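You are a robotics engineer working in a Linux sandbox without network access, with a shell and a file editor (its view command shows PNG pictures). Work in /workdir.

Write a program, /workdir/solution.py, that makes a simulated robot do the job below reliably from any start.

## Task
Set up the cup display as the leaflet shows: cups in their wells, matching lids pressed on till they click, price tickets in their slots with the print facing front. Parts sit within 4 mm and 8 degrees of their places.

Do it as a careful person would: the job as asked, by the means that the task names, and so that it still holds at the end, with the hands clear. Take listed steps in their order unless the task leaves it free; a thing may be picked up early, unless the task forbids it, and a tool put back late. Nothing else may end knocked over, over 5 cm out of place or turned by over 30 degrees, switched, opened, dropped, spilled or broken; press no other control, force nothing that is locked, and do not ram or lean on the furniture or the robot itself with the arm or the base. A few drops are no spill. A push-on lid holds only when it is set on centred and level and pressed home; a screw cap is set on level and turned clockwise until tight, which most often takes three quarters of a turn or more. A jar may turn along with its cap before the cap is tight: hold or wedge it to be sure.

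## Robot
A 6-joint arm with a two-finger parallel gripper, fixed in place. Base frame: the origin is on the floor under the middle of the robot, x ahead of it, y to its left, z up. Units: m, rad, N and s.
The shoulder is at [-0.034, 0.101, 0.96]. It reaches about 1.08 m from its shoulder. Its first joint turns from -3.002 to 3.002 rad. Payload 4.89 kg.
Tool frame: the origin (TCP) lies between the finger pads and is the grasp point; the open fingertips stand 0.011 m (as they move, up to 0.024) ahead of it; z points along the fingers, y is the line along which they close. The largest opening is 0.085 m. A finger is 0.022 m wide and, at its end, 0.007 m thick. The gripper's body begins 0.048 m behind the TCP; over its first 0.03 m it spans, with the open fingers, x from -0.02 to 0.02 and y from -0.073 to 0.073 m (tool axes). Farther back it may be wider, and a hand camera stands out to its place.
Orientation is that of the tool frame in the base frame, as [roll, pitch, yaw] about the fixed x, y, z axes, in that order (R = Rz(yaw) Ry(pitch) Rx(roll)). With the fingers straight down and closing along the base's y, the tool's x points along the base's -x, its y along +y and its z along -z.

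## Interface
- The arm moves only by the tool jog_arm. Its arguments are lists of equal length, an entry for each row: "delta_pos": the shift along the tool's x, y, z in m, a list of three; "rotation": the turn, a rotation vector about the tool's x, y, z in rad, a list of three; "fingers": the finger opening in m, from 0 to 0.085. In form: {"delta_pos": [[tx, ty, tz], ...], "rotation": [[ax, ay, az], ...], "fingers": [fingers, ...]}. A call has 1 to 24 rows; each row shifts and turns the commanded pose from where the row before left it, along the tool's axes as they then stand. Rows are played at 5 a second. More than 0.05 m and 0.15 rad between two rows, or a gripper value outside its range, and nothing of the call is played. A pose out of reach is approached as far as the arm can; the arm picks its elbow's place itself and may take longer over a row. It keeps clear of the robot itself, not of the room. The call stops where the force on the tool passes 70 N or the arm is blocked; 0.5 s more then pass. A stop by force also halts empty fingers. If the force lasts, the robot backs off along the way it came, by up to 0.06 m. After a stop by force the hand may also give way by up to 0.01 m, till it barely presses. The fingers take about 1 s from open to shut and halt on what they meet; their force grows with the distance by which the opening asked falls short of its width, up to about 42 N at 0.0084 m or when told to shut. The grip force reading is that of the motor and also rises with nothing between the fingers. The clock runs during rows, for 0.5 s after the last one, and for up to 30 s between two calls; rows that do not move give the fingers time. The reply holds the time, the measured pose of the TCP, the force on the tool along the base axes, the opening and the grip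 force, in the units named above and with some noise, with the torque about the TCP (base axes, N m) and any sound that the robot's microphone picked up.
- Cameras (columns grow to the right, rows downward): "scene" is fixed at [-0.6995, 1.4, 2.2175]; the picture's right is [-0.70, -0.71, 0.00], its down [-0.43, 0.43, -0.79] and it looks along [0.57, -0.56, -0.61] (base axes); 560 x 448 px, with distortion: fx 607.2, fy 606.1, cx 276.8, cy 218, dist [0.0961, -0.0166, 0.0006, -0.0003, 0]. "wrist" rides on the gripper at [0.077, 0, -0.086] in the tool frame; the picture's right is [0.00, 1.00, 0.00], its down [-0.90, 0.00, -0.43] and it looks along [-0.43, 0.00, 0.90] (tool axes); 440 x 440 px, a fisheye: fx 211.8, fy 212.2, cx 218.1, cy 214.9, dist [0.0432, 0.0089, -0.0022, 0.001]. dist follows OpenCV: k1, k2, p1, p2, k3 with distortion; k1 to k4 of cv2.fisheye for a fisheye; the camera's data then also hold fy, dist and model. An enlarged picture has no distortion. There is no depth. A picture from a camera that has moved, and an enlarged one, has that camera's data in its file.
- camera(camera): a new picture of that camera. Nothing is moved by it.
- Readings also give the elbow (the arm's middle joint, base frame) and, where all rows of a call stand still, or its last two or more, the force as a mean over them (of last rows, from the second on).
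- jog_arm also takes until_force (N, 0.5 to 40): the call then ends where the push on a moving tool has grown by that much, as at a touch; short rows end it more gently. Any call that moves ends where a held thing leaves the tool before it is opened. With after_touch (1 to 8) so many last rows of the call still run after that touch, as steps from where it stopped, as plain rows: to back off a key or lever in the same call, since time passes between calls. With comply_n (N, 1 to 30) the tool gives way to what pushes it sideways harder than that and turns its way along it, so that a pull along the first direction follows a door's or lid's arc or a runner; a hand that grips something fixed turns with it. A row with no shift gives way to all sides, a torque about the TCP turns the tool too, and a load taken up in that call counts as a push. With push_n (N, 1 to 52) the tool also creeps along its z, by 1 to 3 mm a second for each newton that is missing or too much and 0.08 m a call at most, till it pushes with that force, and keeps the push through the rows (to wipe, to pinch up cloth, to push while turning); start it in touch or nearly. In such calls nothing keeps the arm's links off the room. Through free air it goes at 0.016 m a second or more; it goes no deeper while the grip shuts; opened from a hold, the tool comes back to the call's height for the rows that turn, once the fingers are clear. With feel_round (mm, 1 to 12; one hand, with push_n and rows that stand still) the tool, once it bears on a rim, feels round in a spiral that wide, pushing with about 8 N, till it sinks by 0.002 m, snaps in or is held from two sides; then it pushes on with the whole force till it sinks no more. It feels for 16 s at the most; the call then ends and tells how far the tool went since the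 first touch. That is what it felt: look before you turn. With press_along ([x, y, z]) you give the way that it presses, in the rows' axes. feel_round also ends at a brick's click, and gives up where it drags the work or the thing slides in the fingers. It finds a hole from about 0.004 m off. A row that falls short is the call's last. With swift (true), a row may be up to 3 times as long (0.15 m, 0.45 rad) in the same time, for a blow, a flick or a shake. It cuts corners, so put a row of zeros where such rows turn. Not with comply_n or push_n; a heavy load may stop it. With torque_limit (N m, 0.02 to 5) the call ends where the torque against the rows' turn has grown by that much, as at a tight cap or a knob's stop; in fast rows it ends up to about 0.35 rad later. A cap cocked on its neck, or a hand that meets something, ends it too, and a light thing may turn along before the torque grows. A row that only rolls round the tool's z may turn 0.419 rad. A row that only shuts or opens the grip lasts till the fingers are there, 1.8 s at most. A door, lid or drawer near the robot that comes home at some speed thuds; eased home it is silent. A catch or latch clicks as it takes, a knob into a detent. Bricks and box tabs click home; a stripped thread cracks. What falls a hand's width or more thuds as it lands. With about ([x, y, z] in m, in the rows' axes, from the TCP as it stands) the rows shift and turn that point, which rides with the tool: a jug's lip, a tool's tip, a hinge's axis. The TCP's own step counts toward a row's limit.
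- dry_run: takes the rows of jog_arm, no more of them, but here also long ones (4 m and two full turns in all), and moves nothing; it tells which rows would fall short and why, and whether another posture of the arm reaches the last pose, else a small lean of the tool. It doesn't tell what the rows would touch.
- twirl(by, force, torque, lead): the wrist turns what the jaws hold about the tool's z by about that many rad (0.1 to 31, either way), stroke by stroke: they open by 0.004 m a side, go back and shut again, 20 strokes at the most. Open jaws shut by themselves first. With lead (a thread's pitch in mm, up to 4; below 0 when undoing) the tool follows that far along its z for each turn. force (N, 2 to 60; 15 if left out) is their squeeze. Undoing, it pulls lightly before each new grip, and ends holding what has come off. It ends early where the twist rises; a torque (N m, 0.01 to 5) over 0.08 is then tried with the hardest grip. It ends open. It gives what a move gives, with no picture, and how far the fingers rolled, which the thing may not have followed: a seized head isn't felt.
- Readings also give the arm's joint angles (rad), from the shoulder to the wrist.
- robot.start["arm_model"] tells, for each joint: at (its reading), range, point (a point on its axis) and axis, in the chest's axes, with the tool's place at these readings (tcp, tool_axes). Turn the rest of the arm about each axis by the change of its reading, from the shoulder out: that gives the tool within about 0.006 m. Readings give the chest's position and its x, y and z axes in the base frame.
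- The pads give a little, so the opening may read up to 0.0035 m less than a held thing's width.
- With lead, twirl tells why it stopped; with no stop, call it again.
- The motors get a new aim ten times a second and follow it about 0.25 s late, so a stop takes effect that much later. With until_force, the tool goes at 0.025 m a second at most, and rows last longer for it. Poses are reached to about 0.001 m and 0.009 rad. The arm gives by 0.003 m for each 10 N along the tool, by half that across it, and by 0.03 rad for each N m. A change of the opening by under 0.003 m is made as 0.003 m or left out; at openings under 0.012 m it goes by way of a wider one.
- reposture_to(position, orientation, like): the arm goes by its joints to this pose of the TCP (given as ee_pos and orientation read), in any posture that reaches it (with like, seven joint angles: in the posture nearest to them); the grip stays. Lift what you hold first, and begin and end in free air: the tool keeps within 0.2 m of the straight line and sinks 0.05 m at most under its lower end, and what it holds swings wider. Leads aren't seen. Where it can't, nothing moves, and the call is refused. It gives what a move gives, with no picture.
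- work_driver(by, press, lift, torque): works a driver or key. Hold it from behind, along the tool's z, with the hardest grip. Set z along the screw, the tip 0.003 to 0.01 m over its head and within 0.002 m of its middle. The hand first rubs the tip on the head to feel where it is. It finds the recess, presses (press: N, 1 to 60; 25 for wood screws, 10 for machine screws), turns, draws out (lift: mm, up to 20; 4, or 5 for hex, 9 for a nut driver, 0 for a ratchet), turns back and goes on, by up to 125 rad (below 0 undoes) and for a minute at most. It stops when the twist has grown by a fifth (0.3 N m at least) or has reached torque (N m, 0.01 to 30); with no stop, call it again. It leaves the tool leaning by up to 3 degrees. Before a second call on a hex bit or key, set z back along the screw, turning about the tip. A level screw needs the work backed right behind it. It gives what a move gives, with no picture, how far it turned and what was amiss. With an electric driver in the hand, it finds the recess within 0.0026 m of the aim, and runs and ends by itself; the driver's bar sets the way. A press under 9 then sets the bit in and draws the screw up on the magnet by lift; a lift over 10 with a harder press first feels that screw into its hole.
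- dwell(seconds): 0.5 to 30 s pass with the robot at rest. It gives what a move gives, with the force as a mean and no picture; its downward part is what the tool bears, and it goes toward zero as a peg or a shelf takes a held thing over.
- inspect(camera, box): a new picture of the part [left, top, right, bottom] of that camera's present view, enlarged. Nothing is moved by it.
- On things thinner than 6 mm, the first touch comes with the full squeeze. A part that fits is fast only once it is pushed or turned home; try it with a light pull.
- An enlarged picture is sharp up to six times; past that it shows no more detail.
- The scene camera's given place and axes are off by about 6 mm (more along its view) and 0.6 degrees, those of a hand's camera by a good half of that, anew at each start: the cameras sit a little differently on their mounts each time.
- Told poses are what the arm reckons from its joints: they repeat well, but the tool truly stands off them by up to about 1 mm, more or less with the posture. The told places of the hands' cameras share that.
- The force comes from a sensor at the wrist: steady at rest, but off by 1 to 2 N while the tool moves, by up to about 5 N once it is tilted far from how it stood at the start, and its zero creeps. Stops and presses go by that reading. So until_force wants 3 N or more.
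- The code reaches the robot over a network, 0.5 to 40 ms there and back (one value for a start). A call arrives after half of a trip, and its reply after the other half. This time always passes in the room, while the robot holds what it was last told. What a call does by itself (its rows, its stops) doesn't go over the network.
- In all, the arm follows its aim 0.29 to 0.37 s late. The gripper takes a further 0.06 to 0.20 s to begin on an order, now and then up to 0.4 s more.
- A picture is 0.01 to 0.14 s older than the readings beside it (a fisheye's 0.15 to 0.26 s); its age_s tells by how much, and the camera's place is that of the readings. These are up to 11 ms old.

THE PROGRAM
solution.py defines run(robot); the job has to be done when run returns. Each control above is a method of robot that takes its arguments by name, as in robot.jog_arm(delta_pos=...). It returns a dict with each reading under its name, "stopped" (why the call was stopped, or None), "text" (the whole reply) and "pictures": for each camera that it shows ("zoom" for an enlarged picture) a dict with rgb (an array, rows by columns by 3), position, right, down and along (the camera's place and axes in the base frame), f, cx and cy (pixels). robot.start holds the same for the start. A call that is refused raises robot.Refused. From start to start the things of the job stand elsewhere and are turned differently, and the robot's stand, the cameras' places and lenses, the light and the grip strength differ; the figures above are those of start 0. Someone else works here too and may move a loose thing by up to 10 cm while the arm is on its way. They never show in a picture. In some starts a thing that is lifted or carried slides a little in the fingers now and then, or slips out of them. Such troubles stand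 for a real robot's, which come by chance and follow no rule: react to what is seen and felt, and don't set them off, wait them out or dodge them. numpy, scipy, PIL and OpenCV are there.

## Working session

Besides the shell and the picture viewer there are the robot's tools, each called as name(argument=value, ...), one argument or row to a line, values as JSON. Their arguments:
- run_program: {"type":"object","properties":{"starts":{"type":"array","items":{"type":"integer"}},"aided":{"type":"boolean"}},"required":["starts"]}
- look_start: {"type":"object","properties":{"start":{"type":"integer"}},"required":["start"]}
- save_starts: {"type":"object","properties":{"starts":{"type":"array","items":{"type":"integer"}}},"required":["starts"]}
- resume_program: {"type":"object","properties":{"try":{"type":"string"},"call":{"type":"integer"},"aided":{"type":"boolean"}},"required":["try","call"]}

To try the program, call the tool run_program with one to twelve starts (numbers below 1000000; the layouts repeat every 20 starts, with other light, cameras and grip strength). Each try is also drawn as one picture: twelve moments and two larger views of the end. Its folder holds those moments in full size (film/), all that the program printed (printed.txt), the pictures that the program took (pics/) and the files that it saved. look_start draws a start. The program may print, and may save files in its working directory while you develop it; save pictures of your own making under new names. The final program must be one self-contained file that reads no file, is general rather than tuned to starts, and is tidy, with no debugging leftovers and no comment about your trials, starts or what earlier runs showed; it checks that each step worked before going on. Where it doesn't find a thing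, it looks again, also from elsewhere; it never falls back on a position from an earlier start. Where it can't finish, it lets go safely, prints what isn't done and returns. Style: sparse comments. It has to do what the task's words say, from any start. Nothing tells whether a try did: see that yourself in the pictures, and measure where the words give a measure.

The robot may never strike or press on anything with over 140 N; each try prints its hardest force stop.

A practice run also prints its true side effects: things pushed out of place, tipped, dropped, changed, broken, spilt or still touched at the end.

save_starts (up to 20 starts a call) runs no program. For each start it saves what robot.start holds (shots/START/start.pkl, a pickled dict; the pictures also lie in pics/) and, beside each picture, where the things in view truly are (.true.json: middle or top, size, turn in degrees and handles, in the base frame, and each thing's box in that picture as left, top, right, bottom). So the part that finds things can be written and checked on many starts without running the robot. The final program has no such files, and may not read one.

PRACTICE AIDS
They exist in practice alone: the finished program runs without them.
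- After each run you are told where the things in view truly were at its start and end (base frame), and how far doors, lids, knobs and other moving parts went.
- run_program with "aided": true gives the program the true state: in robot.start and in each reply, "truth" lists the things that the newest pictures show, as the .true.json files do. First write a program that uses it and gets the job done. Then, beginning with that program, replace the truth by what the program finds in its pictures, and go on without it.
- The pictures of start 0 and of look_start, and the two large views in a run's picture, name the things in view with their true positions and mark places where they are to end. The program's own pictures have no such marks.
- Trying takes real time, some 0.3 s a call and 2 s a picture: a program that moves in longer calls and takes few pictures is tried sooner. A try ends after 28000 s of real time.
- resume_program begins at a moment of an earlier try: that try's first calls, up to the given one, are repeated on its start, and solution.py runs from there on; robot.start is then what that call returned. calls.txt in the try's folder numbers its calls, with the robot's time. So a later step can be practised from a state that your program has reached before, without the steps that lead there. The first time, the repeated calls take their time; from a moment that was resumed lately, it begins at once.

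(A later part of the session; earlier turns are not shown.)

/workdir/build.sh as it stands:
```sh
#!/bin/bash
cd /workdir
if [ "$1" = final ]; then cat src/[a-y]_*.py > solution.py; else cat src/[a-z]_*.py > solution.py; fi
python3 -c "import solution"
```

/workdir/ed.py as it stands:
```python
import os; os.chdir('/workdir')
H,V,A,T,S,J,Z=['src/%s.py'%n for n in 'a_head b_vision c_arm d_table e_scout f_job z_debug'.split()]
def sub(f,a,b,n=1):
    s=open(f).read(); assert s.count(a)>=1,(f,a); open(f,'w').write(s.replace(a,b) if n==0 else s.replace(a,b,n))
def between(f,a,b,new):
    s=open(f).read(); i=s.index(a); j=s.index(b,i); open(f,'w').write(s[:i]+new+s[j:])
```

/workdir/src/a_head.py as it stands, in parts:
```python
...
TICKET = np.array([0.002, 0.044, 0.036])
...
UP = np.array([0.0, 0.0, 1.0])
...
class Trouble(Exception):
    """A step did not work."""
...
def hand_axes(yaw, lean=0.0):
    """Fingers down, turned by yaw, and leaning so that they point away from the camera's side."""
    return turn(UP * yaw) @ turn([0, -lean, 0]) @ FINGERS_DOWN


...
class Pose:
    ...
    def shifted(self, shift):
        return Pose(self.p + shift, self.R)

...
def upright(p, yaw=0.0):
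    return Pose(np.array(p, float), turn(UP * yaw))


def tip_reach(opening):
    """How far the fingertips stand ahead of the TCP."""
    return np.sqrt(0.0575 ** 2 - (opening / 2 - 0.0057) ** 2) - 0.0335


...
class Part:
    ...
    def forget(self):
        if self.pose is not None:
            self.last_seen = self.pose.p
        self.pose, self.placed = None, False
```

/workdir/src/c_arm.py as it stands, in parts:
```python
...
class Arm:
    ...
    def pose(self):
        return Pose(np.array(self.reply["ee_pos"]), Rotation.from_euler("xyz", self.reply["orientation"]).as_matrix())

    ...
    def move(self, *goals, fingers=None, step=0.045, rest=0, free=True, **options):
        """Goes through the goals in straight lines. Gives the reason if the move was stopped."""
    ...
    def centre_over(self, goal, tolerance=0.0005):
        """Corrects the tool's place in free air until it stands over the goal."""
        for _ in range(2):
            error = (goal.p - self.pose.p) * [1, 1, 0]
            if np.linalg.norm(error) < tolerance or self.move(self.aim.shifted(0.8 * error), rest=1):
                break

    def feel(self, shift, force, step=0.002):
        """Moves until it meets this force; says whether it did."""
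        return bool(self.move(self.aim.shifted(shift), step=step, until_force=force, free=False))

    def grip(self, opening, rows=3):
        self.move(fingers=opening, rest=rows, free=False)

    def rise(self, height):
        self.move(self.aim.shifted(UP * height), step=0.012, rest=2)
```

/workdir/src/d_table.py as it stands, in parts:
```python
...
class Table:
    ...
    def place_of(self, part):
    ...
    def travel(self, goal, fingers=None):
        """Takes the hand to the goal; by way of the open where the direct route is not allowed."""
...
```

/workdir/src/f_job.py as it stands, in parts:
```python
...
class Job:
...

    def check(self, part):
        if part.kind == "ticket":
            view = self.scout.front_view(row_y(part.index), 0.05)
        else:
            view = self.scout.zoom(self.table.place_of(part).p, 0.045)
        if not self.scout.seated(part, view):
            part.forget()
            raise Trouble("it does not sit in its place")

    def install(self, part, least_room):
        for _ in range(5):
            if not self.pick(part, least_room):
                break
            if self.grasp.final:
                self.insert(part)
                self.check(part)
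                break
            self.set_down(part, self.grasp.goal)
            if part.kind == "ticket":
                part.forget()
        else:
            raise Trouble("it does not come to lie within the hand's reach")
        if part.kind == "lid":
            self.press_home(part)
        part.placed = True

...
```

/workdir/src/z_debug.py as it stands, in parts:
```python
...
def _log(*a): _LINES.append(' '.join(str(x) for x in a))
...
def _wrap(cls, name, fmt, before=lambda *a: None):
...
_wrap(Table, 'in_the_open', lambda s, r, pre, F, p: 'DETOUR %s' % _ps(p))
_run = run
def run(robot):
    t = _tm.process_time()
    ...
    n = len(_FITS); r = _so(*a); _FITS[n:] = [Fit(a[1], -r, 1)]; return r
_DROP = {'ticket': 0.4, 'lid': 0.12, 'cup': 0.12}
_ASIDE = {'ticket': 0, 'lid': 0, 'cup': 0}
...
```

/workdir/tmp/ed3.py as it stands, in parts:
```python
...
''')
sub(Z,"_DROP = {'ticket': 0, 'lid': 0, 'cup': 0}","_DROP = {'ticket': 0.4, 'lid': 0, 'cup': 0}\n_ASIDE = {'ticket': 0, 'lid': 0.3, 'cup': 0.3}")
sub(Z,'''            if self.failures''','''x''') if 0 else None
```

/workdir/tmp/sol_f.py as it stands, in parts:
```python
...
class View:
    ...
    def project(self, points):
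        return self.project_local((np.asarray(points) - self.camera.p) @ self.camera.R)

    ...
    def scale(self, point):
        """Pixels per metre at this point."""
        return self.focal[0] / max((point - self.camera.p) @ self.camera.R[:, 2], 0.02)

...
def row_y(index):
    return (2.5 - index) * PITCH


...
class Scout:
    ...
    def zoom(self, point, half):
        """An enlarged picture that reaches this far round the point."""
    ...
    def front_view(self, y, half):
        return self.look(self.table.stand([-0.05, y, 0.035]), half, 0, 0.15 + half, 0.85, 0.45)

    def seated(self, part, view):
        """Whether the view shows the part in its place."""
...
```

```bash
cd /workdir; sed -n '/^def fit_part/,$p' src/b_vision.py | head -150
```

```text
def fit_part(part, pose, *arguments, **options):
    """The best of several fits. A standing ticket, whose edges lie close, is tried from several places."""
    best = fit_outline(part, pose, *arguments, **options, by_colour=True)
    for shift, angle in product((0, -0.002, 0.002), (0, -0.06, 0.06)) if part.stands_on_edge(pose) else [(0, 0)]:
        if best.support < 0.92:
            fit = fit_outline(part, pose @ upright([shift, 0, 0], angle), *arguments, **options)
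            best = max(best, fit, key=lambda fit: fit.support)
    return best


def support_of(part, pose, views, hidden):
    """The share of the part's edges that the views bear out, when each view may be off by a little."""
    spread = [0.0007] * 3 + [0.002] * 3
    return np.mean([fit_outline(part, pose, [view], spread, hidden=[mask], reaches=(4, 2.5, 2)).support
                    for view, mask in zip(views, hidden)])


def colour_of(part):
    return cv2.cvtColor(np.float32([[[HUES[part.index], 1, 1]]]), cv2.COLOR_HSV2RGB)[0, 0]


DIRECTIONS = ring(1, 0, 32)[:, :2]


def extent(pixels):
    """How far a set of pixels reaches in each direction."""
    return (pixels @ DIRECTIONS.T).max(-2)


def blob_extent(blob):
    return extent(cv2.convexHull(cv2.findNonZero(blob))[:, 0].astype(float)) + 0.3


def misfit(view, part, poses, reach):
    """For each pose, how badly the part's silhouette matches a blob's extent."""
    points = np.stack([part.shape(pose)[::1 if part.kind == "ticket" else 2] for pose in poses])
    excess = (reach - extent(view.project(points))) / view.scale(poses[0].p) * 1000
    return np.log1p(abs(excess) * np.where(excess > 0, 1.0, 0.5)).mean(1)


def centred_on(view, part, pose, reach):
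    """The pose shifted at its height until its silhouette lies on a blob's extent."""
    for width in (1.0, 0.01, 0.003, 0.002):
        excess = reach - extent(view.project(part.shape(pose)))
        weights = 1 / (1 + (np.minimum(excess, 0) / (width * view.scale(pose.p))) ** 2)
        shift = np.linalg.lstsq(DIRECTIONS * weights[:, None], excess * weights, rcond=None)[0]
        pose = Pose(view.on_level(view.project(pose.p) + shift, pose.p[2]), pose.R)
    return pose


def blob_middle(blob):
    return np.array(cv2.minEnclosingCircle(cv2.findNonZero(blob))[0])


def triangulate(views, pixels):
    """The point nearest to the rays through these pixels, and by how much they miss it."""
    rays = [unit(view.ray(pixel)) for view, pixel in zip(views, pixels)]
    across = np.vstack([np.eye(3) - np.outer(ray, ray) for ray in rays])
    eyes = np.concatenate([a @ view.camera.p for a, view in zip(np.split(across, len(views)), views)])
    point = np.linalg.lstsq(across, eyes, rcond=None)[0]
    return point, np.linalg.norm(across @ point - eyes)


def likely_poses(part, views, blobs, middle, count=6):
    """Distinct poses near the middle in which the part would cast these blobs, whichever way it lies."""
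    turns = Rotation.random(4000 if part.kind == "ticket" else 1200, random_state=0).as_matrix()
    local = part.points[::1 if part.kind == "ticket" else 3]
    reaches = [blob_extent(blob) for blob in blobs]
    slopes = [DIRECTIONS @ (view.project(middle + 1e-3 * np.eye(3)) - view.project(middle)).T * 1e3 for view in views]
    slope = np.vstack([s / view.scale(middle) for s, view in zip(slopes, views)])
    places = np.tile(middle, (len(turns), 1))
    for width in (1.0, 0.004, 0.002, 0.002):
        points = np.maximum(local @ turns.transpose(0, 2, 1) + places[:, None], [-np.inf, -np.inf, part.floor])
        excess = np.hstack([(reach - extent(view.project(points))) / view.scale(middle)
                            for view, reach in zip(views, reaches)])
        weighted = slope.T * (1 / (1 + (np.minimum(excess, 0) / width) ** 2))[:, None]
        places = places + np.linalg.solve(weighted @ slope, weighted @ excess[..., None])[..., 0]
    costs = np.log1p(abs(excess) * np.where(excess > 0, 1000, 500)).mean(1)
    poses = []
    for i in np.argsort(costs)[:150]:
        likeness = [abs(np.diag(pose.R.T @ turns[i])).min() if part.kind == "ticket" else pose.R[:, 2] @ turns[i][:, 2]
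                    for pose in poses]
        if len(poses) < count and max(likeness, default=0) < 0.97:
            poses.append(Pose(places[i], turns[i]))
    return poses


def coloured(view, part, pose, hidden=None):
    """Whether most of the part's outline has the part's colour just inside."""
    _, at, normals = outline(view, part, pose, hidden)
    inset = (0.001 if part.kind == "ticket" else 0.0025) * view.scale(pose.p)
    inside = np.round(at - normals * inset).astype(int).clip(0, view.size - 1)
    return len(at) > 10 and (view.labels[inside[:, 1], inside[:, 0]] == part.index).mean() > 0.5


def levelled(part, pose, level):
    """A pose in which the part all but lies flat, or stands on its foot, is made exactly so."""
    axis = pose.R[:, 0 if part.kind == "ticket" else 2]
    if abs(axis[2]) < np.cos(0.11):
        return pose
    axes = turn(np.cross(axis, UP * np.sign(axis[2]))) @ pose.R
    rest = part.resting(np.r_[pose.p[:2], level], axes)
    return rest if abs(rest.p[2] - pose.p[2]) < 0.003 else Pose(pose.p, axes)


def read_print(part, pose, views, upright_only=False):
    """Of a ticket's four like poses the one that fits its print, whose label is on its upper half."""
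    poses = [pose @ Pose(np.zeros(3), np.diag(signs)) for signs in ((1, 1, 1), (1, -1, -1), (-1, -1, 1), (-1, 1, -1))]
    label = corners([-TICKET[0] / 2], np.linspace(-0.016, 0.016, 15), np.linspace(0.002, 0.007, 4))

    def score(pose):
        shares = [(view.sample((view.labels != part.index).astype(np.uint8), view.project(pose(label))) > 0).mean()
                  for view in views if unit(pose.inverse(view.camera.p))[0] < -0.12]
        return (min(shares) if shares else 0.5) + 0.02 * (pose.R[0, 0] + pose.R[2, 2])

    return max(poses[::2] if upright_only else poses, key=score)


def read_lid(part, pose, views):
    """Of a lid's two like poses the one that fits its looks: its top has a dark groove, its hollow side a light rim."""
    over = Pose(np.zeros(3), np.diag([1.0, -1.0, -1.0]))
    insets = np.array([0.8, 1.4, 2.6, 3.2, 3.8, 5, 5.6, 7]) / 1000
    rings = np.stack([ring(part.radius - inset, LID_HEIGHT / 2) for inset in insets])

    def top_shows(view, pose):
        at = view.project(pose(rings))
        shown = view.inside(at) & (view.sample((view.labels == part.index).astype(np.uint8), at) > 0)
        light = np.log(view.sample(view.rgb, at).max(2) + 5)[:, shown.all(0)]
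        rim, groove = light[:2].max(0) - light[2:4].mean(0), light[[4, 7]].mean(0) - light[5:7].min(0)
        return np.clip(groove - rim, -0.15, 0.15).sum()

    heights = [unit(pose.inverse(view.camera.p))[2] for view in views]
    score = sum(height ** 3 * top_shows(view, pose if height > 0 else pose @ over)
                for view, height in zip(views, heights))
    return pose if score > 0 else pose @ over


def right_way_round(part, pose, views):
    return pose if part.kind == "cup" else (read_lid if part.kind == "lid" else read_print)(part, pose, views)


def ticket_shift(view, pose):
    """How far a ticket that is seen edge-on in the fingers stands from this pose, in its own axes; or None."""
    eye = pose.inverse(view.camera.p)
    end = np.sign(eye[1]) * TICKET[1] / 2
    across, heights = np.linspace(-0.005, 0.005, 101), np.arange(0.015, -0.05, -0.0002)
    patch = view.sample(view.rgb, view.project(pose(corners(across, [end], heights))).reshape(len(across), -1, 2))
    tint = np.log(gaussian_filter1d(patch, 1.5, axis=1) + 15)
    tint -= tint.mean(2, keepdims=True)
    tint -= np.median(tint[[0, -1]], axis=(0, 1))
```

```bash
cd /workdir; cat > e11.py <<'EOF'
from ed import *
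between(J, "    def check(self", "    def install(", '''    def straighten(self, ticket):
        """Pinches a ticket that leans in its slot, pushes it home and lets it go upright."""
        arm, table = self.arm, self.table
        top = table.place_of(ticket)(UP * ticket.height / 2)
        hand = Pose(top + UP * (tip_reach(TICKET[0]) - 0.008), hand_axes(table.facing - np.pi / 2))
        table.travel(hand.shifted(UP * 0.02), 0.014)
        arm.centre_over(hand)
        if not arm.move(arm.aim.shifted(-UP * 0.02), step=0.003, until_force=4):
            arm.grip(0)
            arm.feel(-UP * 0.01, 4)
            arm.grip(0.0065)
        arm.rise(0.04)

    def check(self, part):
        for tries_left in (2, 1, 0):
            if part.kind == "ticket":
                view = self.scout.front_view(row_y(part.index), 0.05)
            else:
                view = self.scout.zoom(self.table.place_of(part).p, 0.045)
            if not self.scout.seated(part, view):
                break
            if part.kind != "ticket" or not self.scout.leans(part, view):
                return
            if tries_left:
                self.straighten(part)
        part.forget()
        raise Trouble("it does not sit in its place")

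''')
s=open(S).read().rstrip('\n')
open(S,'w').write(s+'''

    def leans(self, ticket, view):
        """Whether the top of a ticket that was seen in its slot stands too far to the front or back."""
        tops = np.array([pose(UP * ticket.height / 2) for pose in (ticket.pose, self.table.place_of(ticket))])
        return np.ptp(view.project(tops)[:, 1]) > 0.0015 * view.scale(tops[0])


''')
sub(Z, "_run = run\n", """_wrap(Scout, 'leans', lambda s, r, pre, F, p, v: '%s %.2f' % (r, 1e3 * np.diff(v.project(np.array([q(UP * p.height / 2) for q in (s.table.place_of(p), p.pose)]))[:, 1])[0] / v.scale(p.pose.p)))
_wrap(Job, 'straighten', lambda s, r, pre, F, p: 'calls %d' % (len(_REC) - pre), lambda s, p: len(_REC))
_run = run
""")
sub(Z, "_DROP = {'ticket': 0.4, 'lid': 0.12, 'cup': 0.12}", "_DROP = {'ticket': 0, 'lid': 0, 'cup': 0}\n_TIP = 0.8")
open(Z,'a').write('''
_let_go = Job.let_go
def _let_go2(self, part):
    arm = self.arm
    if _TIP and part.kind == 'ticket' and self.grasp.thin and self.grasp.final and not hasattr(part, 'tipped') and self.rng.random() < _TIP:
        part.tipped = True
        part.pose, part.in_hand = arm.pose @ part.in_hand, None
        side, far = self.rng.choice([-1, 1]), self.rng.uniform(0, 0.0009)
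        home = arm.aim
        arm.move(home.shifted(np.array([-side * far, 0, 0.001])), rest=2, free=False); arm.feel(-UP * 0.004, 3)
        arm.grip(0.012)
        arm.move(home.shifted(UP * 0.009), rest=1); arm.move(home.shifted(np.array([side * 0.0075, 0, 0.009])), step=0.002, rest=2); arm.rise(0.04)
        _log('   TIPPED', side, far)
        return
    _let_go(self, part)
Job.let_go = _let_go2
''')
EOF
python3 e11.py && ./build.sh
```

```text
(no output)
```

run_program(
  starts=[16,17,18,19],
)

```text
start 16: the program ran to its end; ended at 612 s after 633 calls; force stops 0; side effects: none; picture: runs/027_start16/film.png
truly, at the start (base frame, m): yellow cup middle [0.705, 0.44, 0.749], turned -90.0 degrees; red cup middle [0.62, 0.357, 0.752], turned -90.0 degrees; green cup middle [0.79, 0.357, 0.754], turned -90.0 degrees; orange cup middle [0.62, 0.44, 0.757], turned -90.0 degrees; blue cup middle [0.782, 0.46, 0.76], turned -69.0 degrees; purple cup middle [0.705, 0.357, 0.762], turned -90.0 degrees; yellow price ticket middle [0.617, 0.115, 0.752], turned -90.0 degrees; red price ticket middle [0.617, -0.016, 0.752], turned -90.0 degrees; green price ticket middle [0.617, 0.245, 0.752], turned -90.0 degrees; orange price ticket middle [0.617, -0.081, 0.752], turned -90.0 degrees; blue price ticket middle [0.617, 0.049, 0.752], turned -90.0 degrees; purple price ticket middle [0.617, 0.18, 0.752], turned -90.0 degrees; yellow lid middle [0.637, -0.285, 0.737], turned 86.0 degrees; red lid middle [0.789, -0.278, 0.737], turned -90.0 degrees; green lid middle [0.715, -0.189, 0.737], turned -99.0 degrees; orange lid middle [0.789, -0.193, 0.737], turned -90.0 degrees
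truly, at the end (base frame, m): yellow cup middle [0.771, 0.251, 0.771], turned -90.0 degrees; red cup middle [0.771, 0.183, 0.774], turned -89.0 degrees; green cup middle [0.77, 0.115, 0.776], turned -90.0 degrees; orange cup middle [0.771, 0.048, 0.779], turned -90.0 degrees; blue cup middle [0.772, -0.019, 0.782], turned -70.0 degrees; purple cup middle [0.772, -0.087, 0.784], turned -89.0 degrees; yellow price ticket middle [0.7, 0.251, 0.755], turned -90.0 degrees; red price ticket middle [0.701, 0.184, 0.755], turned -90.0 degrees; green price ticket middle [0.701, 0.116, 0.755], turned -90.0 degrees; orange price ticket middle [0.701, 0.048, 0.755], turned -90.0 degrees; blue price ticket middle [0.701, -0.02, 0.755], turned -90.0 degrees; purple price ticket middle [0.701, -0.087, 0.755], turned -90.0 degrees; yellow lid middle [0.771, 0.251, 0.787], turned 86.0 degrees; red lid middle [0.771, 0.183, 0.792], turned -59.0 degrees; green lid middle [0.77, 0.115, 0.797], turned -99.0 degrees; orange lid middle [0.771, 0.048, 0.803], turned -130.0 degrees
orange ticket: it does not sit in its place
red ticket: it does not sit in its place
yellow ticket: it does not sit in its place
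The display is set up.

start 17: the program ran to its end; ended at 641 s after 638 calls; force stops 0; side effects: none; picture: runs/027_start17/film.png
truly, at the start (base frame, m): yellow cup middle [0.76, 0.426, 0.749], turned -90.0 degrees; red cup middle [0.67, 0.357, 0.752], turned -90.0 degrees; green cup middle [0.84, 0.357, 0.754], turned -90.0 degrees; orange cup middle [0.67, 0.44, 0.757], turned -90.0 degrees; blue cup middle [0.84, 0.44, 0.76], turned -90.0 degrees; purple cup middle [0.755, 0.357, 0.762], turned -90.0 degrees; yellow price ticket middle [0.667, 0.115, 0.752], turned -90.0 degrees; red price ticket middle [0.667, -0.016, 0.752], turned -90.0 degrees; green price ticket middle [0.667, 0.245, 0.752], turned -90.0 degrees; orange price ticket middle [0.667, -0.081, 0.752], turned -90.0 degrees; blue price ticket middle [0.667, 0.049, 0.752], turned -90.0 degrees; purple price ticket middle [0.667, 0.18, 0.752], turned -90.0 degrees; yellow lid middle [0.665, -0.278, 0.737], turned -90.0 degrees; red lid middle [0.839, -0.278, 0.737], turned -90.0 degrees; green lid middle [0.752, -0.193, 0.737], turned -90.0 degrees; orange lid middle [0.839, -0.193, 0.737], turned -90.0 degrees
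truly, at the end (base frame, m): yellow cup middle [0.821, 0.253, 0.771], turned -90.0 degrees; red cup middle [0.822, 0.184, 0.774], turned -90.0 degrees; green cup middle [0.821, 0.115, 0.776], turned -90.0 degrees; orange cup middle [0.821, 0.049, 0.779], turned -90.0 degrees; blue cup middle [0.82, -0.02, 0.782], turned -90.0 degrees; purple cup middle [0.821, -0.087, 0.784], turned -89.0 degrees; yellow price ticket middle [0.753, 0.252, 0.755], turned -90.0 degrees; red price ticket middle [0.751, 0.184, 0.755], turned -90.0 degrees; green price ticket middle [0.753, 0.116, 0.755], turned -90.0 degrees; orange price ticket middle [0.751, 0.049, 0.755], turned -90.0 degrees; blue price ticket middle [0.751, -0.019, 0.755], turned -90.0 degrees; purple price ticket middle [0.751, -0.087, 0.755], turned -90.0 degrees; yellow lid middle [0.821, 0.253, 0.787], turned -90.0 degrees; red lid middle [0.822, 0.184, 0.792], turned -60.0 degrees; green lid middle [0.821, 0.115, 0.797], turned -90.0 degrees; orange lid middle [0.821, 0.049, 0.803], turned -130.0 degrees
red ticket: it does not sit in its place
The display is set up.

start 18: the program ran to its end; ended at 751 s after 784 calls; force stops 0; side effects: none; picture: runs/027_start18/film.png
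truly, at the start (base frame, m): yellow cup middle [0.555, 0.44, 0.749], turned -90.0 degrees; red cup middle [0.471, 0.342, 0.752], turned 103.0 degrees; green cup middle [0.64, 0.357, 0.754], turned -90.0 degrees; orange cup middle [0.47, 0.44, 0.757], turned -90.0 degrees; blue cup middle [0.64, 0.44, 0.76], turned -90.0 degrees; purple cup middle [0.555, 0.357, 0.762], turned -90.0 degrees; yellow price ticket middle [0.467, 0.115, 0.752], turned -90.0 degrees; red price ticket middle [0.467, -0.016, 0.752], turned -90.0 degrees; green price ticket middle [0.467, 0.245, 0.752], turned -90.0 degrees; orange price ticket middle [0.467, -0.081, 0.752], turned -90.0 degrees; blue price ticket middle [0.467, 0.049, 0.752], turned -90.0 degrees; purple price ticket middle [0.467, 0.18, 0.752], turned -90.0 degrees; yellow lid middle [0.465, -0.278, 0.737], turned -90.0 degrees; red lid middle [0.639, -0.278, 0.737], turned -90.0 degrees; green lid middle [0.552, -0.193, 0.737], turned -90.0 degrees; orange lid middle [0.639, -0.193, 0.737], turned -90.0 degrees
truly, at the end (base frame, m): yellow cup middle [0.622, 0.251, 0.771], turned -89.0 degrees; red cup middle [0.621, 0.183, 0.774], turned 104.0 degrees; green cup middle [0.622, 0.115, 0.776], turned -89.0 degrees; orange cup middle [0.621, 0.048, 0.779], turned -89.0 degrees; blue cup middle [0.621, -0.02, 0.782], turned -90.0 degrees; purple cup middle [0.622, -0.088, 0.784], turned -92.0 degrees; yellow price ticket middle [0.552, 0.251, 0.755], turned -90.0 degrees; red price ticket middle [0.551, 0.184, 0.755], turned -90.0 degrees; green price ticket middle [0.551, 0.116, 0.755], turned -90.0 degrees; orange price ticket middle [0.551, 0.048, 0.755], turned -90.0 degrees; blue price ticket middle [0.551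, -0.019, 0.755], turned -90.0 degrees; purple price ticket middle [0.552, -0.088, 0.755], turned -90.0 degrees; yellow lid middle [0.622, 0.251, 0.787], turned -90.0 degrees; red lid middle [0.621, 0.183, 0.792], turned -70.0 degrees; green lid middle [0.622, 0.115, 0.797], turned -90.0 degrees; orange lid middle [0.621, 0.048, 0.803], turned -129.0 degrees
purple ticket: it does not sit in its place
blue ticket: it does not sit in its place
orange ticket: it does not sit in its place
green ticket: it does not sit in its place
red ticket: it does not sit in its place
yellow ticket: it does not sit in its place
The display is set up.

start 19: the program ran to its end; ended at 667 s after 663 calls; force stops 0; side effects: none; picture: runs/027_start19/film.png
truly, at the start (base frame, m): yellow cup middle [0.74, 0.432, 0.749], turned 8.0 degrees; red cup middle [0.687, 0.33, 0.752], turned -138.0 degrees; green cup middle [0.83, 0.342, 0.754], turned 105.0 degrees; orange cup middle [0.67, 0.44, 0.757], turned -90.0 degrees; blue cup middle [0.834, 0.421, 0.76], turned 8.0 degrees; purple cup middle [0.755, 0.357, 0.762], turned -90.0 degrees; yellow price ticket middle [0.667, 0.115, 0.752], turned -90.0 degrees; red price ticket middle [0.667, -0.016, 0.752], turned -90.0 degrees; green price ticket middle [0.667, 0.245, 0.752], turned -90.0 degrees; orange price ticket middle [0.667, -0.081, 0.752], turned -90.0 degrees; blue price ticket middle [0.667, 0.049, 0.752], turned -90.0 degrees; purple price ticket middle [0.667, 0.18, 0.752], turned -90.0 degrees; yellow lid middle [0.665, -0.278, 0.737], turned -90.0 degrees; red lid middle [0.839, -0.278, 0.737], turned -90.0 degrees; green lid middle [0.752, -0.193, 0.737], turned -90.0 degrees; orange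 lid middle [0.839, -0.193, 0.737], turned -90.0 degrees
truly, at the end (base frame, m): yellow cup middle [0.82, 0.252, 0.771], turned 8.0 degrees; red cup middle [0.821, 0.184, 0.774], turned -137.0 degrees; green cup middle [0.821, 0.116, 0.776], turned 104.0 degrees; orange cup middle [0.82, 0.049, 0.779], turned -89.0 degrees; blue cup middle [0.82, -0.02, 0.782], turned 8.0 degrees; purple cup middle [0.822, -0.087, 0.784], turned -89.0 degrees; yellow price ticket middle [0.751, 0.251, 0.755], turned -90.0 degrees; red price ticket middle [0.751, 0.184, 0.755], turned -90.0 degrees; green price ticket middle [0.752, 0.116, 0.755], turned -90.0 degrees; orange price ticket middle [0.75, 0.049, 0.755], turned -90.0 degrees; blue price ticket middle [0.751, -0.019, 0.755], turned -90.0 degrees; purple price ticket middle [0.751, -0.087, 0.755], turned -90.0 degrees; yellow lid middle [0.82, 0.252, 0.787], turned -90.0 degrees; red lid middle [0.821, 0.184, 0.792], turned -70.0 degrees; green lid middle [0.821, 0.116, 0.797], turned -90.0 degrees; orange lid middle [0.82, 0.049, 0.803], turned -130.0 degrees
purple lid: the way was cut short: stopped in row 6: the held thing left the tool; the commanded pose is now t
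orange ticket: it does not sit in its place
red ticket: the way was cut short: stopped in row 6: the held thing left the tool; the commanded pose is now t
The display is set up.
```

```bash
cd /workdir; for r in 16 17 18 19; do echo == $r; sed -n '/TIPPED/,$p' runs/027_start$r/log.txt | grep -v "sees_stand\|close_on True\|seated .* lid\|weigh_grip\|\] search\|confirm" | sed 's/sup \[[^]]*\]//; s/  */ /g; s/final True in_hand.*//' | cut -c1-130; done
```

```text
== 16
 TIPPED 1 0.00031819755254541783
 [219 341s] seated purple ticket True sup 0.93 [2.13 0.62 0.36] [-0. 1.1 -0.1]
 [219 341s] leans True 2.11
 [225 353s] straighten calls 6
 [228 359s] seated purple ticket True sup 1.00 [ 0.5 0.53 -1.07] [-0. -0. 0.2]
 [228 359s] leans False -0.44
 [233 369s] pick blue ticket w 0.0021 f 21 yaw -90 lean 0 
 [239 377s] sink short -0.4 off [-0.06 -0.31] F [0.9, 0.8, 0.0]
 TIPPED -1 0.00010443880969015716
 [248 392s] seated blue ticket True sup 0.95 [-1.42 -0.22 -2.06] [ 0.2 -1.1 0.1]
 [248 392s] leans True -2.91
 [254 405s] straighten calls 6
 [257 411s] seated blue ticket True sup 0.99 [ 0.09 -0.22 -0.98] [ 0. 0. -0.2]
 [257 411s] leans False -0.68
 [262 421s] pick orange ticket w 0.0021 f 22 yaw -90 lean -0 
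 [267 428s] sink short -0.3 off [ 0.13 -0.22] F [0.6, -0.3, 0.5]
 TIPPED -1 0.0008839418829056296
 [275 441s] seated orange ticket False sup 0.48 [-1.26 0.51 -0.32] [-0. -0.9 0.1]
>> orange ticket: it does not sit in its place
 [280 450s] pick green ticket w 0.0021 f 22 yaw -90 lean -0 
 [285 458s] sink short -0.7 off [0.53 0.21] F [0.5, -0.6, 0.9]
 [289 465s] seated green ticket True sup 0.99 [ 0.41 -0.31 -1.15] [ 0. -0. -0.1]
 [289 465s] leans False -0.57
 [294 475s] pick red ticket w 0.0021 f 22 yaw -90 lean 0 
 [299 483s] sink short -0.7 off [-0.21 -0.5 ] F [0.6, 0.1, 0.2]
 TIPPED -1 0.000637649079189811
 [307 495s] seated red ticket False sup 0.40 [-1.36 0.01 -1.17] [-0.1 -0.9 0. ]
>> red ticket: it does not sit in its place
 [312 505s] pick yellow ticket w 0.0021 f 22 yaw -90 lean -0 
 [317 512s] sink short -0.3 off [0.1 0.1] F [0.5, -0.3, 0.5]
 TIPPED -1 0.0007027158242811746
 [325 524s] seated yellow ticket False sup 0.48 [-1.16 -0.6 -0.11] [-0.1 -0.7 0.1]
>> yellow ticket: it does not sit in its place
 [331 534s] locate orange ticket at [700.8 48.94 756.24] True [699.47 49.67 755.5 ] [ 0.1 -6.5 0.3]
 [336 542s] pick orange ticket w 0.0021 f 22 yaw -90 lean 0 
 [343 551s] sink short -0.6 off [-0.37 0.07] F [0.1, -1.3, 0.4]
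 [348 561s] seated orange ticket True sup 1.00 [ 0.17 0.35 -1.17] [ 0. -0.1 0.2]
 [348 561s] leans False -0.78
 [354 570s] locate red ticket at [700.7 184.58 756.29] True [699.73 184.4 755.61] [-0.2 -7.4 -0.1]
 [359 578s] pick red ticket w 0.0021 f 22 yaw -90 lean 0 
 [364 585s] sink short -0.5 off [ 0.95 -0.04] F [0.1, -0.9, 1.1]
 [368 592s] seated red ticket True sup 0.99 [ 0.61 0.25 -0.92] [ 0. 0.1 -0.1]
 [368 592s] leans False -0.22
 [374 602s] locate yellow ticket at [700.65 252.4 756.31] True [699.66 252.12 755.59] [-0.1 -5.5 -0. ]
 [374 602s] pick yellow ticket w 0.0852 f 0 yaw -75 lean 12 final None in_hand None
 [376 606s] seated yellow ticket True sup 0.98 [-0.79 0.08 -2.67] [-0.3 -0.8 -0.3]
 [376 606s] seated red ticket True sup 0.99 [ 0.71 0.32 -1.27] [0.2 0.4 0.2]
 [378 608s] seated green ticket True sup 0.99 [ 0.6 0.27 -1.21] [-0.2 0.2 -0.3]
 [378 608s] seated orange ticket True sup 0.99 [ 0.53 0.35 -1.36] [0.1 0.2 0.3]
 [380 610s] seated blue ticket True sup 0.99 [ 0.6 -0.12 -1.23] [-0.1 0.2 -0.4]
 [380 610s] seated purple ticket True sup 1.00 [ 0.68 0.49 -1.25] [0.1 0.3 0.3]
>> The display is set up.
cpu 12.8 s
== 17
 TIPPED 1 0.00036832922894814953
 [221 358s] seated purple ticket True sup 0.90 [ 2.35 -0.17 0.19] [0.2 0.9 0.2]
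 [221 358s] leans True 2.10
 [227 372s] straighten calls 6
 [230 378s] seated purple ticket True sup 0.99 [-0.41 -0.46 -1.66] [-0. -0.8 0. ]
 [230 378s] leans True -1.76
 [236 391s] straighten calls 6
 [239 398s] seated purple ticket True sup 0.99 [-0.13 -0.22 -1.53] [-0. -0.6 0. ]
 [239 398s] leans False -1.41
 [245 409s] pick blue ticket w 0.0020 f 37 yaw -90 lean -0 
 [250 416s] sink short -0.6 off [ 0.04 -0.18] F [-0.3, 0.3, 1.1]
 TIPPED -1 0.0005881334303003945
 [259 431s] seated blue ticket True sup 1.00 [-0.47 0.11 -1.9 ] [-0. -1. -0.1]
 [259 431s] leans True -2.04
 [265 444s] straighten calls 6
 [268 450s] seated blue ticket True sup 1.00 [ 0.79 0.15 -1.53] [-0. 0. -0.]
 [268 450s] leans False -0.58
 [273 460s] pick orange ticket w 0.0020 f 38 yaw -90 lean 0 
 [278 468s] sink short -0.6 off [-0.65 0.06] F [0.0, -0.2, 0.9]
 TIPPED 1 9.119649536239393e-05
 [287 483s] seated orange ticket True sup 0.85 [2.2 0.26 0.21] [0.2 0.8 0.1]
 [287 483s] leans True 1.96
 [293 496s] straighten calls 6
 [296 503s] seated orange ticket True sup 1.00 [ 0.5 -0.1 -1.63] [-0. 0.2 -0.1]
 [296 503s] leans False -0.83
 [301 513s] pick green ticket w 0.0020 f 37 yaw -90 lean -0 
 [306 522s] sink short -0.8 off [-0.32 -0.45] F [-0.3, -1.0, 0.7]
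 TIPPED 1 0.0001457652063686207
 [314 535s] seated green ticket True sup 0.96 [ 2.1 -0.34 -0.78] [ 0.1 1.1 -0. ]
 [314 535s] leans False 1.20
 [319 544s] pick red ticket w 0.0020 f 37 yaw -90 lean 0 
 [326 555s] sink short -0.9 off [ 0.17 -0.19] F [-1.6, -1.0, 0.3]
 TIPPED -1 0.00020315819748786834
 [334 568s] seated red ticket False sup 0.40 [-0.98 0.24 -1.53] [-0. -0.8 0. ]
>> red ticket: it does not sit in its place
 [339 578s] pick yellow ticket w 0.0020 f 37 yaw -90 lean 0 
 [346 587s] sink short -0.8 off [0.47 0.46] F [-0.7, -0.8, 0.5]
 TIPPED 1 4.5192212407280665e-05
 [354 600s] seated yellow ticket True sup 0.94 [ 2.16 0.18 -0.61] [0.1 1. 0.1]
 [354 600s] leans False 1.35
 [360 610s] locate red ticket at [751.54 184.28 756.79] True [750.4 184.36 755.71] [ 0.3 -7.4 0.2]
 [365 619s] pick red ticket w 0.0020 f 37 yaw -90 lean -0 
 [370 625s] sink short -1.3 off [0.07 0.05] F [-1.2, -0.3, 0.5]
 [374 633s] seated red ticket True sup 1.00 [ 0.5 0.45 -1.75] [-0. 0.1 0. ]
 [374 633s] leans False -0.95
 [376 635s] seated yellow ticket True sup 0.77 [0.43 0.48 1.27] [-0.1 0.1 -0.1]
 [376 635s] seated red ticket True sup 0.98 [ 0.77 0.25 -2.26] [0.3 0.4 0.4]
 [378 637s] seated green ticket True sup 0.83 [ 0.73 -0.38 1.26] [-0.4 0.1 -0.5]
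 [378 637s] seated orange ticket True sup 0.98 [ 0.64 -0.07 -1.92] [0.2 0.3 0.3]
 [380 639s] seated blue ticket True sup 1.00 [ 0.74 0.33 -2.03] [-0.3 0.3 -0.4]
 [380 639s] seated purple ticket True sup 0.98 [ 0.73 -0.5 -2.03] [0.2 0.4 0.3]
>> The display is set up.
cpu 11.8 s
== 18
 TIPPED -1 0.000832831284529045
 [220 356s] seated purple ticket False sup 0.42 [-0.7 0.32 -0.13] [ 0.1 -0.8 0. ]
>> purple ticket: it does not sit in its place
 [225 365s] pick blue ticket w 0.0021 f 33 yaw -90 lean 0 
 [232 375s] sink short -0.7 off [0.05 0.44] F [-0.2, -0.1, 0.8]
 TIPPED -1 0.0003493038798761632
 [241 390s] seated blue ticket False sup 0.51 [-0.78 0.32 1.42] [ 0.1 -0.5 0.1]
>> blue ticket: it does not sit in its place
 [246 400s] pick orange ticket w 0.0021 f 33 yaw -90 lean 0 
 [251 408s] sink short -0.4 off [ 0.17 -0.5 ] F [-0.5, 0.3, 0.9]
 TIPPED -1 0.00036823990232188835
 [259 421s] seated orange ticket False sup 0.39 [-1.12 -0.47 -0.91] [-0.1 -0.8 -0. ]
>> orange ticket: it does not sit in its place
 [264 431s] pick green ticket w 0.0021 f 32 yaw -90 lean 0 
 [269 438s] sink short -0.1 off [0.6 0.33] F [-0.2, 0.1, 0.6]
 TIPPED -1 0.00027934299748061706
 [277 451s] seated green ticket False sup 0.38 [-0.98 0.06 -0.52] [-0.1 -0.7 -0. ]
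>> green ticket: it does not sit in its place
 [282 461s] pick red ticket w 0.0021 f 32 yaw -90 lean 0 
 [287 468s] sink short -0.2 off [-0.01 0.29] F [-0.6, 0.2, 0.3]
 TIPPED -1 0.0007900454326261275
 [295 481s] seated red ticket False sup 0.42 [-0.9 -0.68 -1.34] [ 0.1 -0.8 -0. ]
>> red ticket: it does not sit in its place
 [300 491s] pick yellow ticket w 0.0021 f 32 yaw -90 lean 0 
 [305 498s] sink short -0.3 off [0.07 0.31] F [-0.2, 0.7, 0.3]
 TIPPED -1 0.0005054353397777904
 [313 511s] seated yellow ticket False sup 0.44 [-1.15 -0.45 -1.18] [ 0.1 -0.9 -0. ]
>> yellow ticket: it does not sit in its place
 [319 521s] locate purple ticket at [551.33 -88.2 757.18] True [550.57 -87.93 756.58] [-0.4 -7.4 -0.2]
 [325 532s] pick purple ticket w 0.0021 f 32 yaw -90 lean -0 
 [332 540s] sink short 7.7 off [0.09 0.16] F [0.0, -0.8, -0.1]
 [340 549s] sink short -0.9 off [ 0.69 -0.04] F [-0.2, -0.5, 0.4]
 [345 560s] seated purple ticket True sup 0.99 [ 1.35 -0.25 -1.77] [0.1 0.2 0.1]
 [345 560s] leans False -0.30
 [351 569s] locate blue ticket at [551.44 -20.38 757.08] True [550.55 -20.03 756.6 ] [ 0.2 -7.7 0.2]
 [357 579s] pick blue ticket w 0.0021 f 32 yaw -90 lean 0 
 [364 587s] sink short 7.7 off [-0.29 0.23] F [0.3, 0.5, 1.2]
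 [372 596s] sink short -0.4 off [0.25 0.29] F [-0.3, 0.6, 0.9]
 [377 606s] seated blue ticket True sup 1.00 [ 0.94 0.47 -1.55] [ 0.1 0. -0.1]
 [377 606s] leans False -0.49
 [383 616s] locate orange ticket at [551.54 47.44 756.97] True [550.66 46.85 756.46] [-0. -7.7 0.1]
 [389 626s] pick orange ticket w 0.0021 f 32 yaw -90 lean -0 
 [394 632s] sink short -0.7 off [ 0.05 -0.35] F [-0.4, 0.4, 1.1]
 [399 643s] seated orange ticket True sup 1.00 [ 0.44 -0.47 -1.57] [0.1 0.1 0.1]
 [399 643s] leans False -0.86
 [405 652s] locate green ticket at [551.65 115.26 756.87] True [550.74 114.99 756.33] [-0.3 -7.5 -0.2]
 [410 661s] pick green ticket w 0.0021 f 32 yaw -90 lean -0 
 [417 669s] sink short -0.5 off [-0.2 0.15] F [-0.3, 0.2, 0.9]
 [422 679s] seated green ticket True sup 0.99 [ 0.57 0.07 -1.47] [ 0.1 0.1 -0.2]
 [422 679s] leans False -0.68
 [428 689s] locate red ticket at [551.76 183.08 756.77] True [550.88 182.33 756.35] [-0.4 -7.7 -0. ]
 [433 698s] pick red ticket w 0.0021 f 32 yaw -90 lean -0 
 [438 704s] sink short -0.5 off [0.03 0.44] F [0.2, 0.5, 1.4]
 [442 711s] seated red ticket True sup 0.99 [ 0.92 0.06 -1.31] [ 0. 0.1 -0.1]
 [442 711s] leans False -0.29
 [448 721s] locate yellow ticket at [551.87 250.9 756.66] True [550.44 250.33 756.42] [-0.1 -6.6 0.1]
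 [453 729s] pick yellow ticket w 0.0021 f 33 yaw -90 lean 0 
 [458 735s] sink short 0.0 off [0.02 0.35] F [-0.4, 0.4, 0.7]
 [462 743s] seated yellow ticket True sup 1.00 [ 1.54 -0.26 -0.66] [ 0.1 1. -0.3]
 [462 743s] leans False 0.86
 [464 745s] seated yellow ticket True sup 1.00 [ 1.14 -0.44 -0.08] [-0.1 0.5 -0.5]
 [464 745s] seated red ticket True sup 1.00 [ 0.77 -0.24 -1.42] [0.3 0.4 0.3]
 [466 747s] seated green ticket True sup 0.99 [ 0.72 -0.18 -1.43] [-0.1 0.2 -0.4]
 [466 747s] seated orange ticket True sup 1.00 [ 0.74 -0.9 -1.44] [0.3 0.3 0.3]
 [468 749s] seated blue ticket True sup 1.00 [ 1.03 0.41 -1.53] [-0.4 0.4 -0.6]
 [468 749s] seated purple ticket True sup 0.99 [ 1.04 -0.25 -1.33] [0.4 0.5 0.5]
>> The display is set up.
cpu 15.4 s
== 19
 TIPPED 1 0.0006652672356394927
 [238 391s] seated purple ticket True sup 0.98 [1.85 0.23 0.25] [0.1 1.2 0. ]
 [238 391s] leans True 1.85
 [244 404s] straighten calls 6
 [247 411s] seated purple ticket True sup 1.00 [ 0.1 0.24 -1.16] [-0. -0.1 0. ]
 [247 411s] leans False -0.83
 [252 421s] pick blue ticket w 0.0020 f 36 yaw -90 lean -0 
 [257 428s] sink short -0.5 off [-0.19 0.13] F [0.4, 0.5, 1.7]
 TIPPED 1 0.0005406234206198589
 [266 444s] seated blue ticket True sup 0.99 [1.88 0.32 0.06] [ 0.1 1.2 -0. ]
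 [266 444s] leans True 1.73
 [272 457s] straighten calls 6
 [275 464s] seated blue ticket True sup 1.00 [ 0.37 0.52 -0.87] [-0. -0.1 -0.1]
 [275 464s] leans False -0.40
 [280 474s] pick orange ticket w 0.0020 f 36 yaw -90 lean -0 
 [285 482s] sink short -0.2 off [0.03 0.37] F [0.4, -0.1, 2.0]
 TIPPED -1 0.0004250654379694006
 [293 495s] seated orange ticket False sup 0.43 [-1.03 0.1 0.07] [ 0.1 -0.8 -0. ]
>> orange ticket: it does not sit in its place
 [299 506s] pick green ticket w 0.0020 f 36 yaw -90 lean -0 
 [304 514s] sink short -0.2 off [0.33 0.05] F [-0.2, 0.2, 1.8]
 TIPPED 1 0.00034171265849773343
 [312 527s] seated green ticket True sup 0.98 [ 1.42 -0.11 -0.65] [ 0. 1.1 -0.2]
 [312 527s] leans False 0.80
 [318 538s] pick red ticket w 0.0020 f 36 yaw -90 lean -0 
 ! 319 539.7 [0.7001, 0.0623, 0.8357] stopped in row 6: the held thing left the tool; the commande None
>> red ticket: the way was cut short: stopped in row 6: the held thing left the tool; the commanded pose is now the measured one
 TIPPED 1 0.00010773501681840603
 [333 562s] locate red ticket at [750.32 45. 748.78] False None
 [339 574s] locate red ticket at [671.28 -21.02 748.78] True [667.17 -17.41 753.62] [-0. -0. -0.]
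 [345 583s] pick red ticket w 0.0020 f 35 yaw -90 lean 0 
 [350 592s] sink short -0.6 off [-0.41 -0.12] F [0.2, 0.2, 1.8]
 [354 600s] seated red ticket True sup 0.99 [ 0.27 -0.6 -1.64] [ 0. 0. -0.2]
 [354 600s] leans False -1.05
 [359 611s] pick yellow ticket w 0.0020 f 35 yaw -90 lean -0 
 [365 619s] sink short 11.7 off [0.36 0.64] F [0.6, 1.4, 0.7]
 [371 626s] sink short 11.6 off [0.36 1.05] F [0.0, 1.5, 0.6]
 [377 633s] sink short 2.7 off [-0.48 0.74] F [0.4, 0.9, 2.4]
 TIPPED -1 0.00046475543812130266
 [385 646s] seated yellow ticket True sup 1.00 [ 0.43 -1.03 -1.48] [-0. 0. -0.1]
 [385 646s] leans False -0.81
 [391 656s] locate orange ticket at [751.22 48.07 756.89] True [750.13 48.37 756.5 ] [-0.2 -5. -0.1]
 [391 656s] pick orange ticket w 0.0848 f 0 yaw -75 lean 12 final None in_hand None
 [393 661s] seated yellow ticket True sup 1.00 [ 0.89 -1.03 -1.59] [-0.2 0.4 -0.4]
 [393 661s] seated red ticket True sup 1.00 [ 0.6 -0.93 -1.68] [0.2 0.4 0.1]
 [395 663s] seated green ticket True sup 0.93 [ 0.98 -0.24 0.31] [-0.3 0.4 -0.3]
 [395 663s] seated orange ticket True sup 0.98 [-0.63 -0.1 -2.8 ] [ 0.4 -0.8 0.3]
 [397 665s] seated blue ticket True sup 1.00 [ 0.47 0.59 -1.44] [-0.2 0.2 -0.3]
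 [397 665s] seated purple ticket True sup 0.99 [ 0.45 0.09 -1.5 ] [0.1 0.2 0.2]
>> The display is set up.
cpu 13.3 s
```

```bash
cd /workdir; sed -i "s/^_TIP = 0.8/_TIP = 0/" src/z_debug.py && ./build.sh && grep -n "^_DROP\|^_ASIDE\|^_TIP" solution.py; cp -r src old/src_028
```

```text
1816:_DROP = {'ticket': 0, 'lid': 0, 'cup': 0}
1817:_TIP = 0
1818:_ASIDE = {'ticket': 0, 'lid': 0, 'cup': 0}
```

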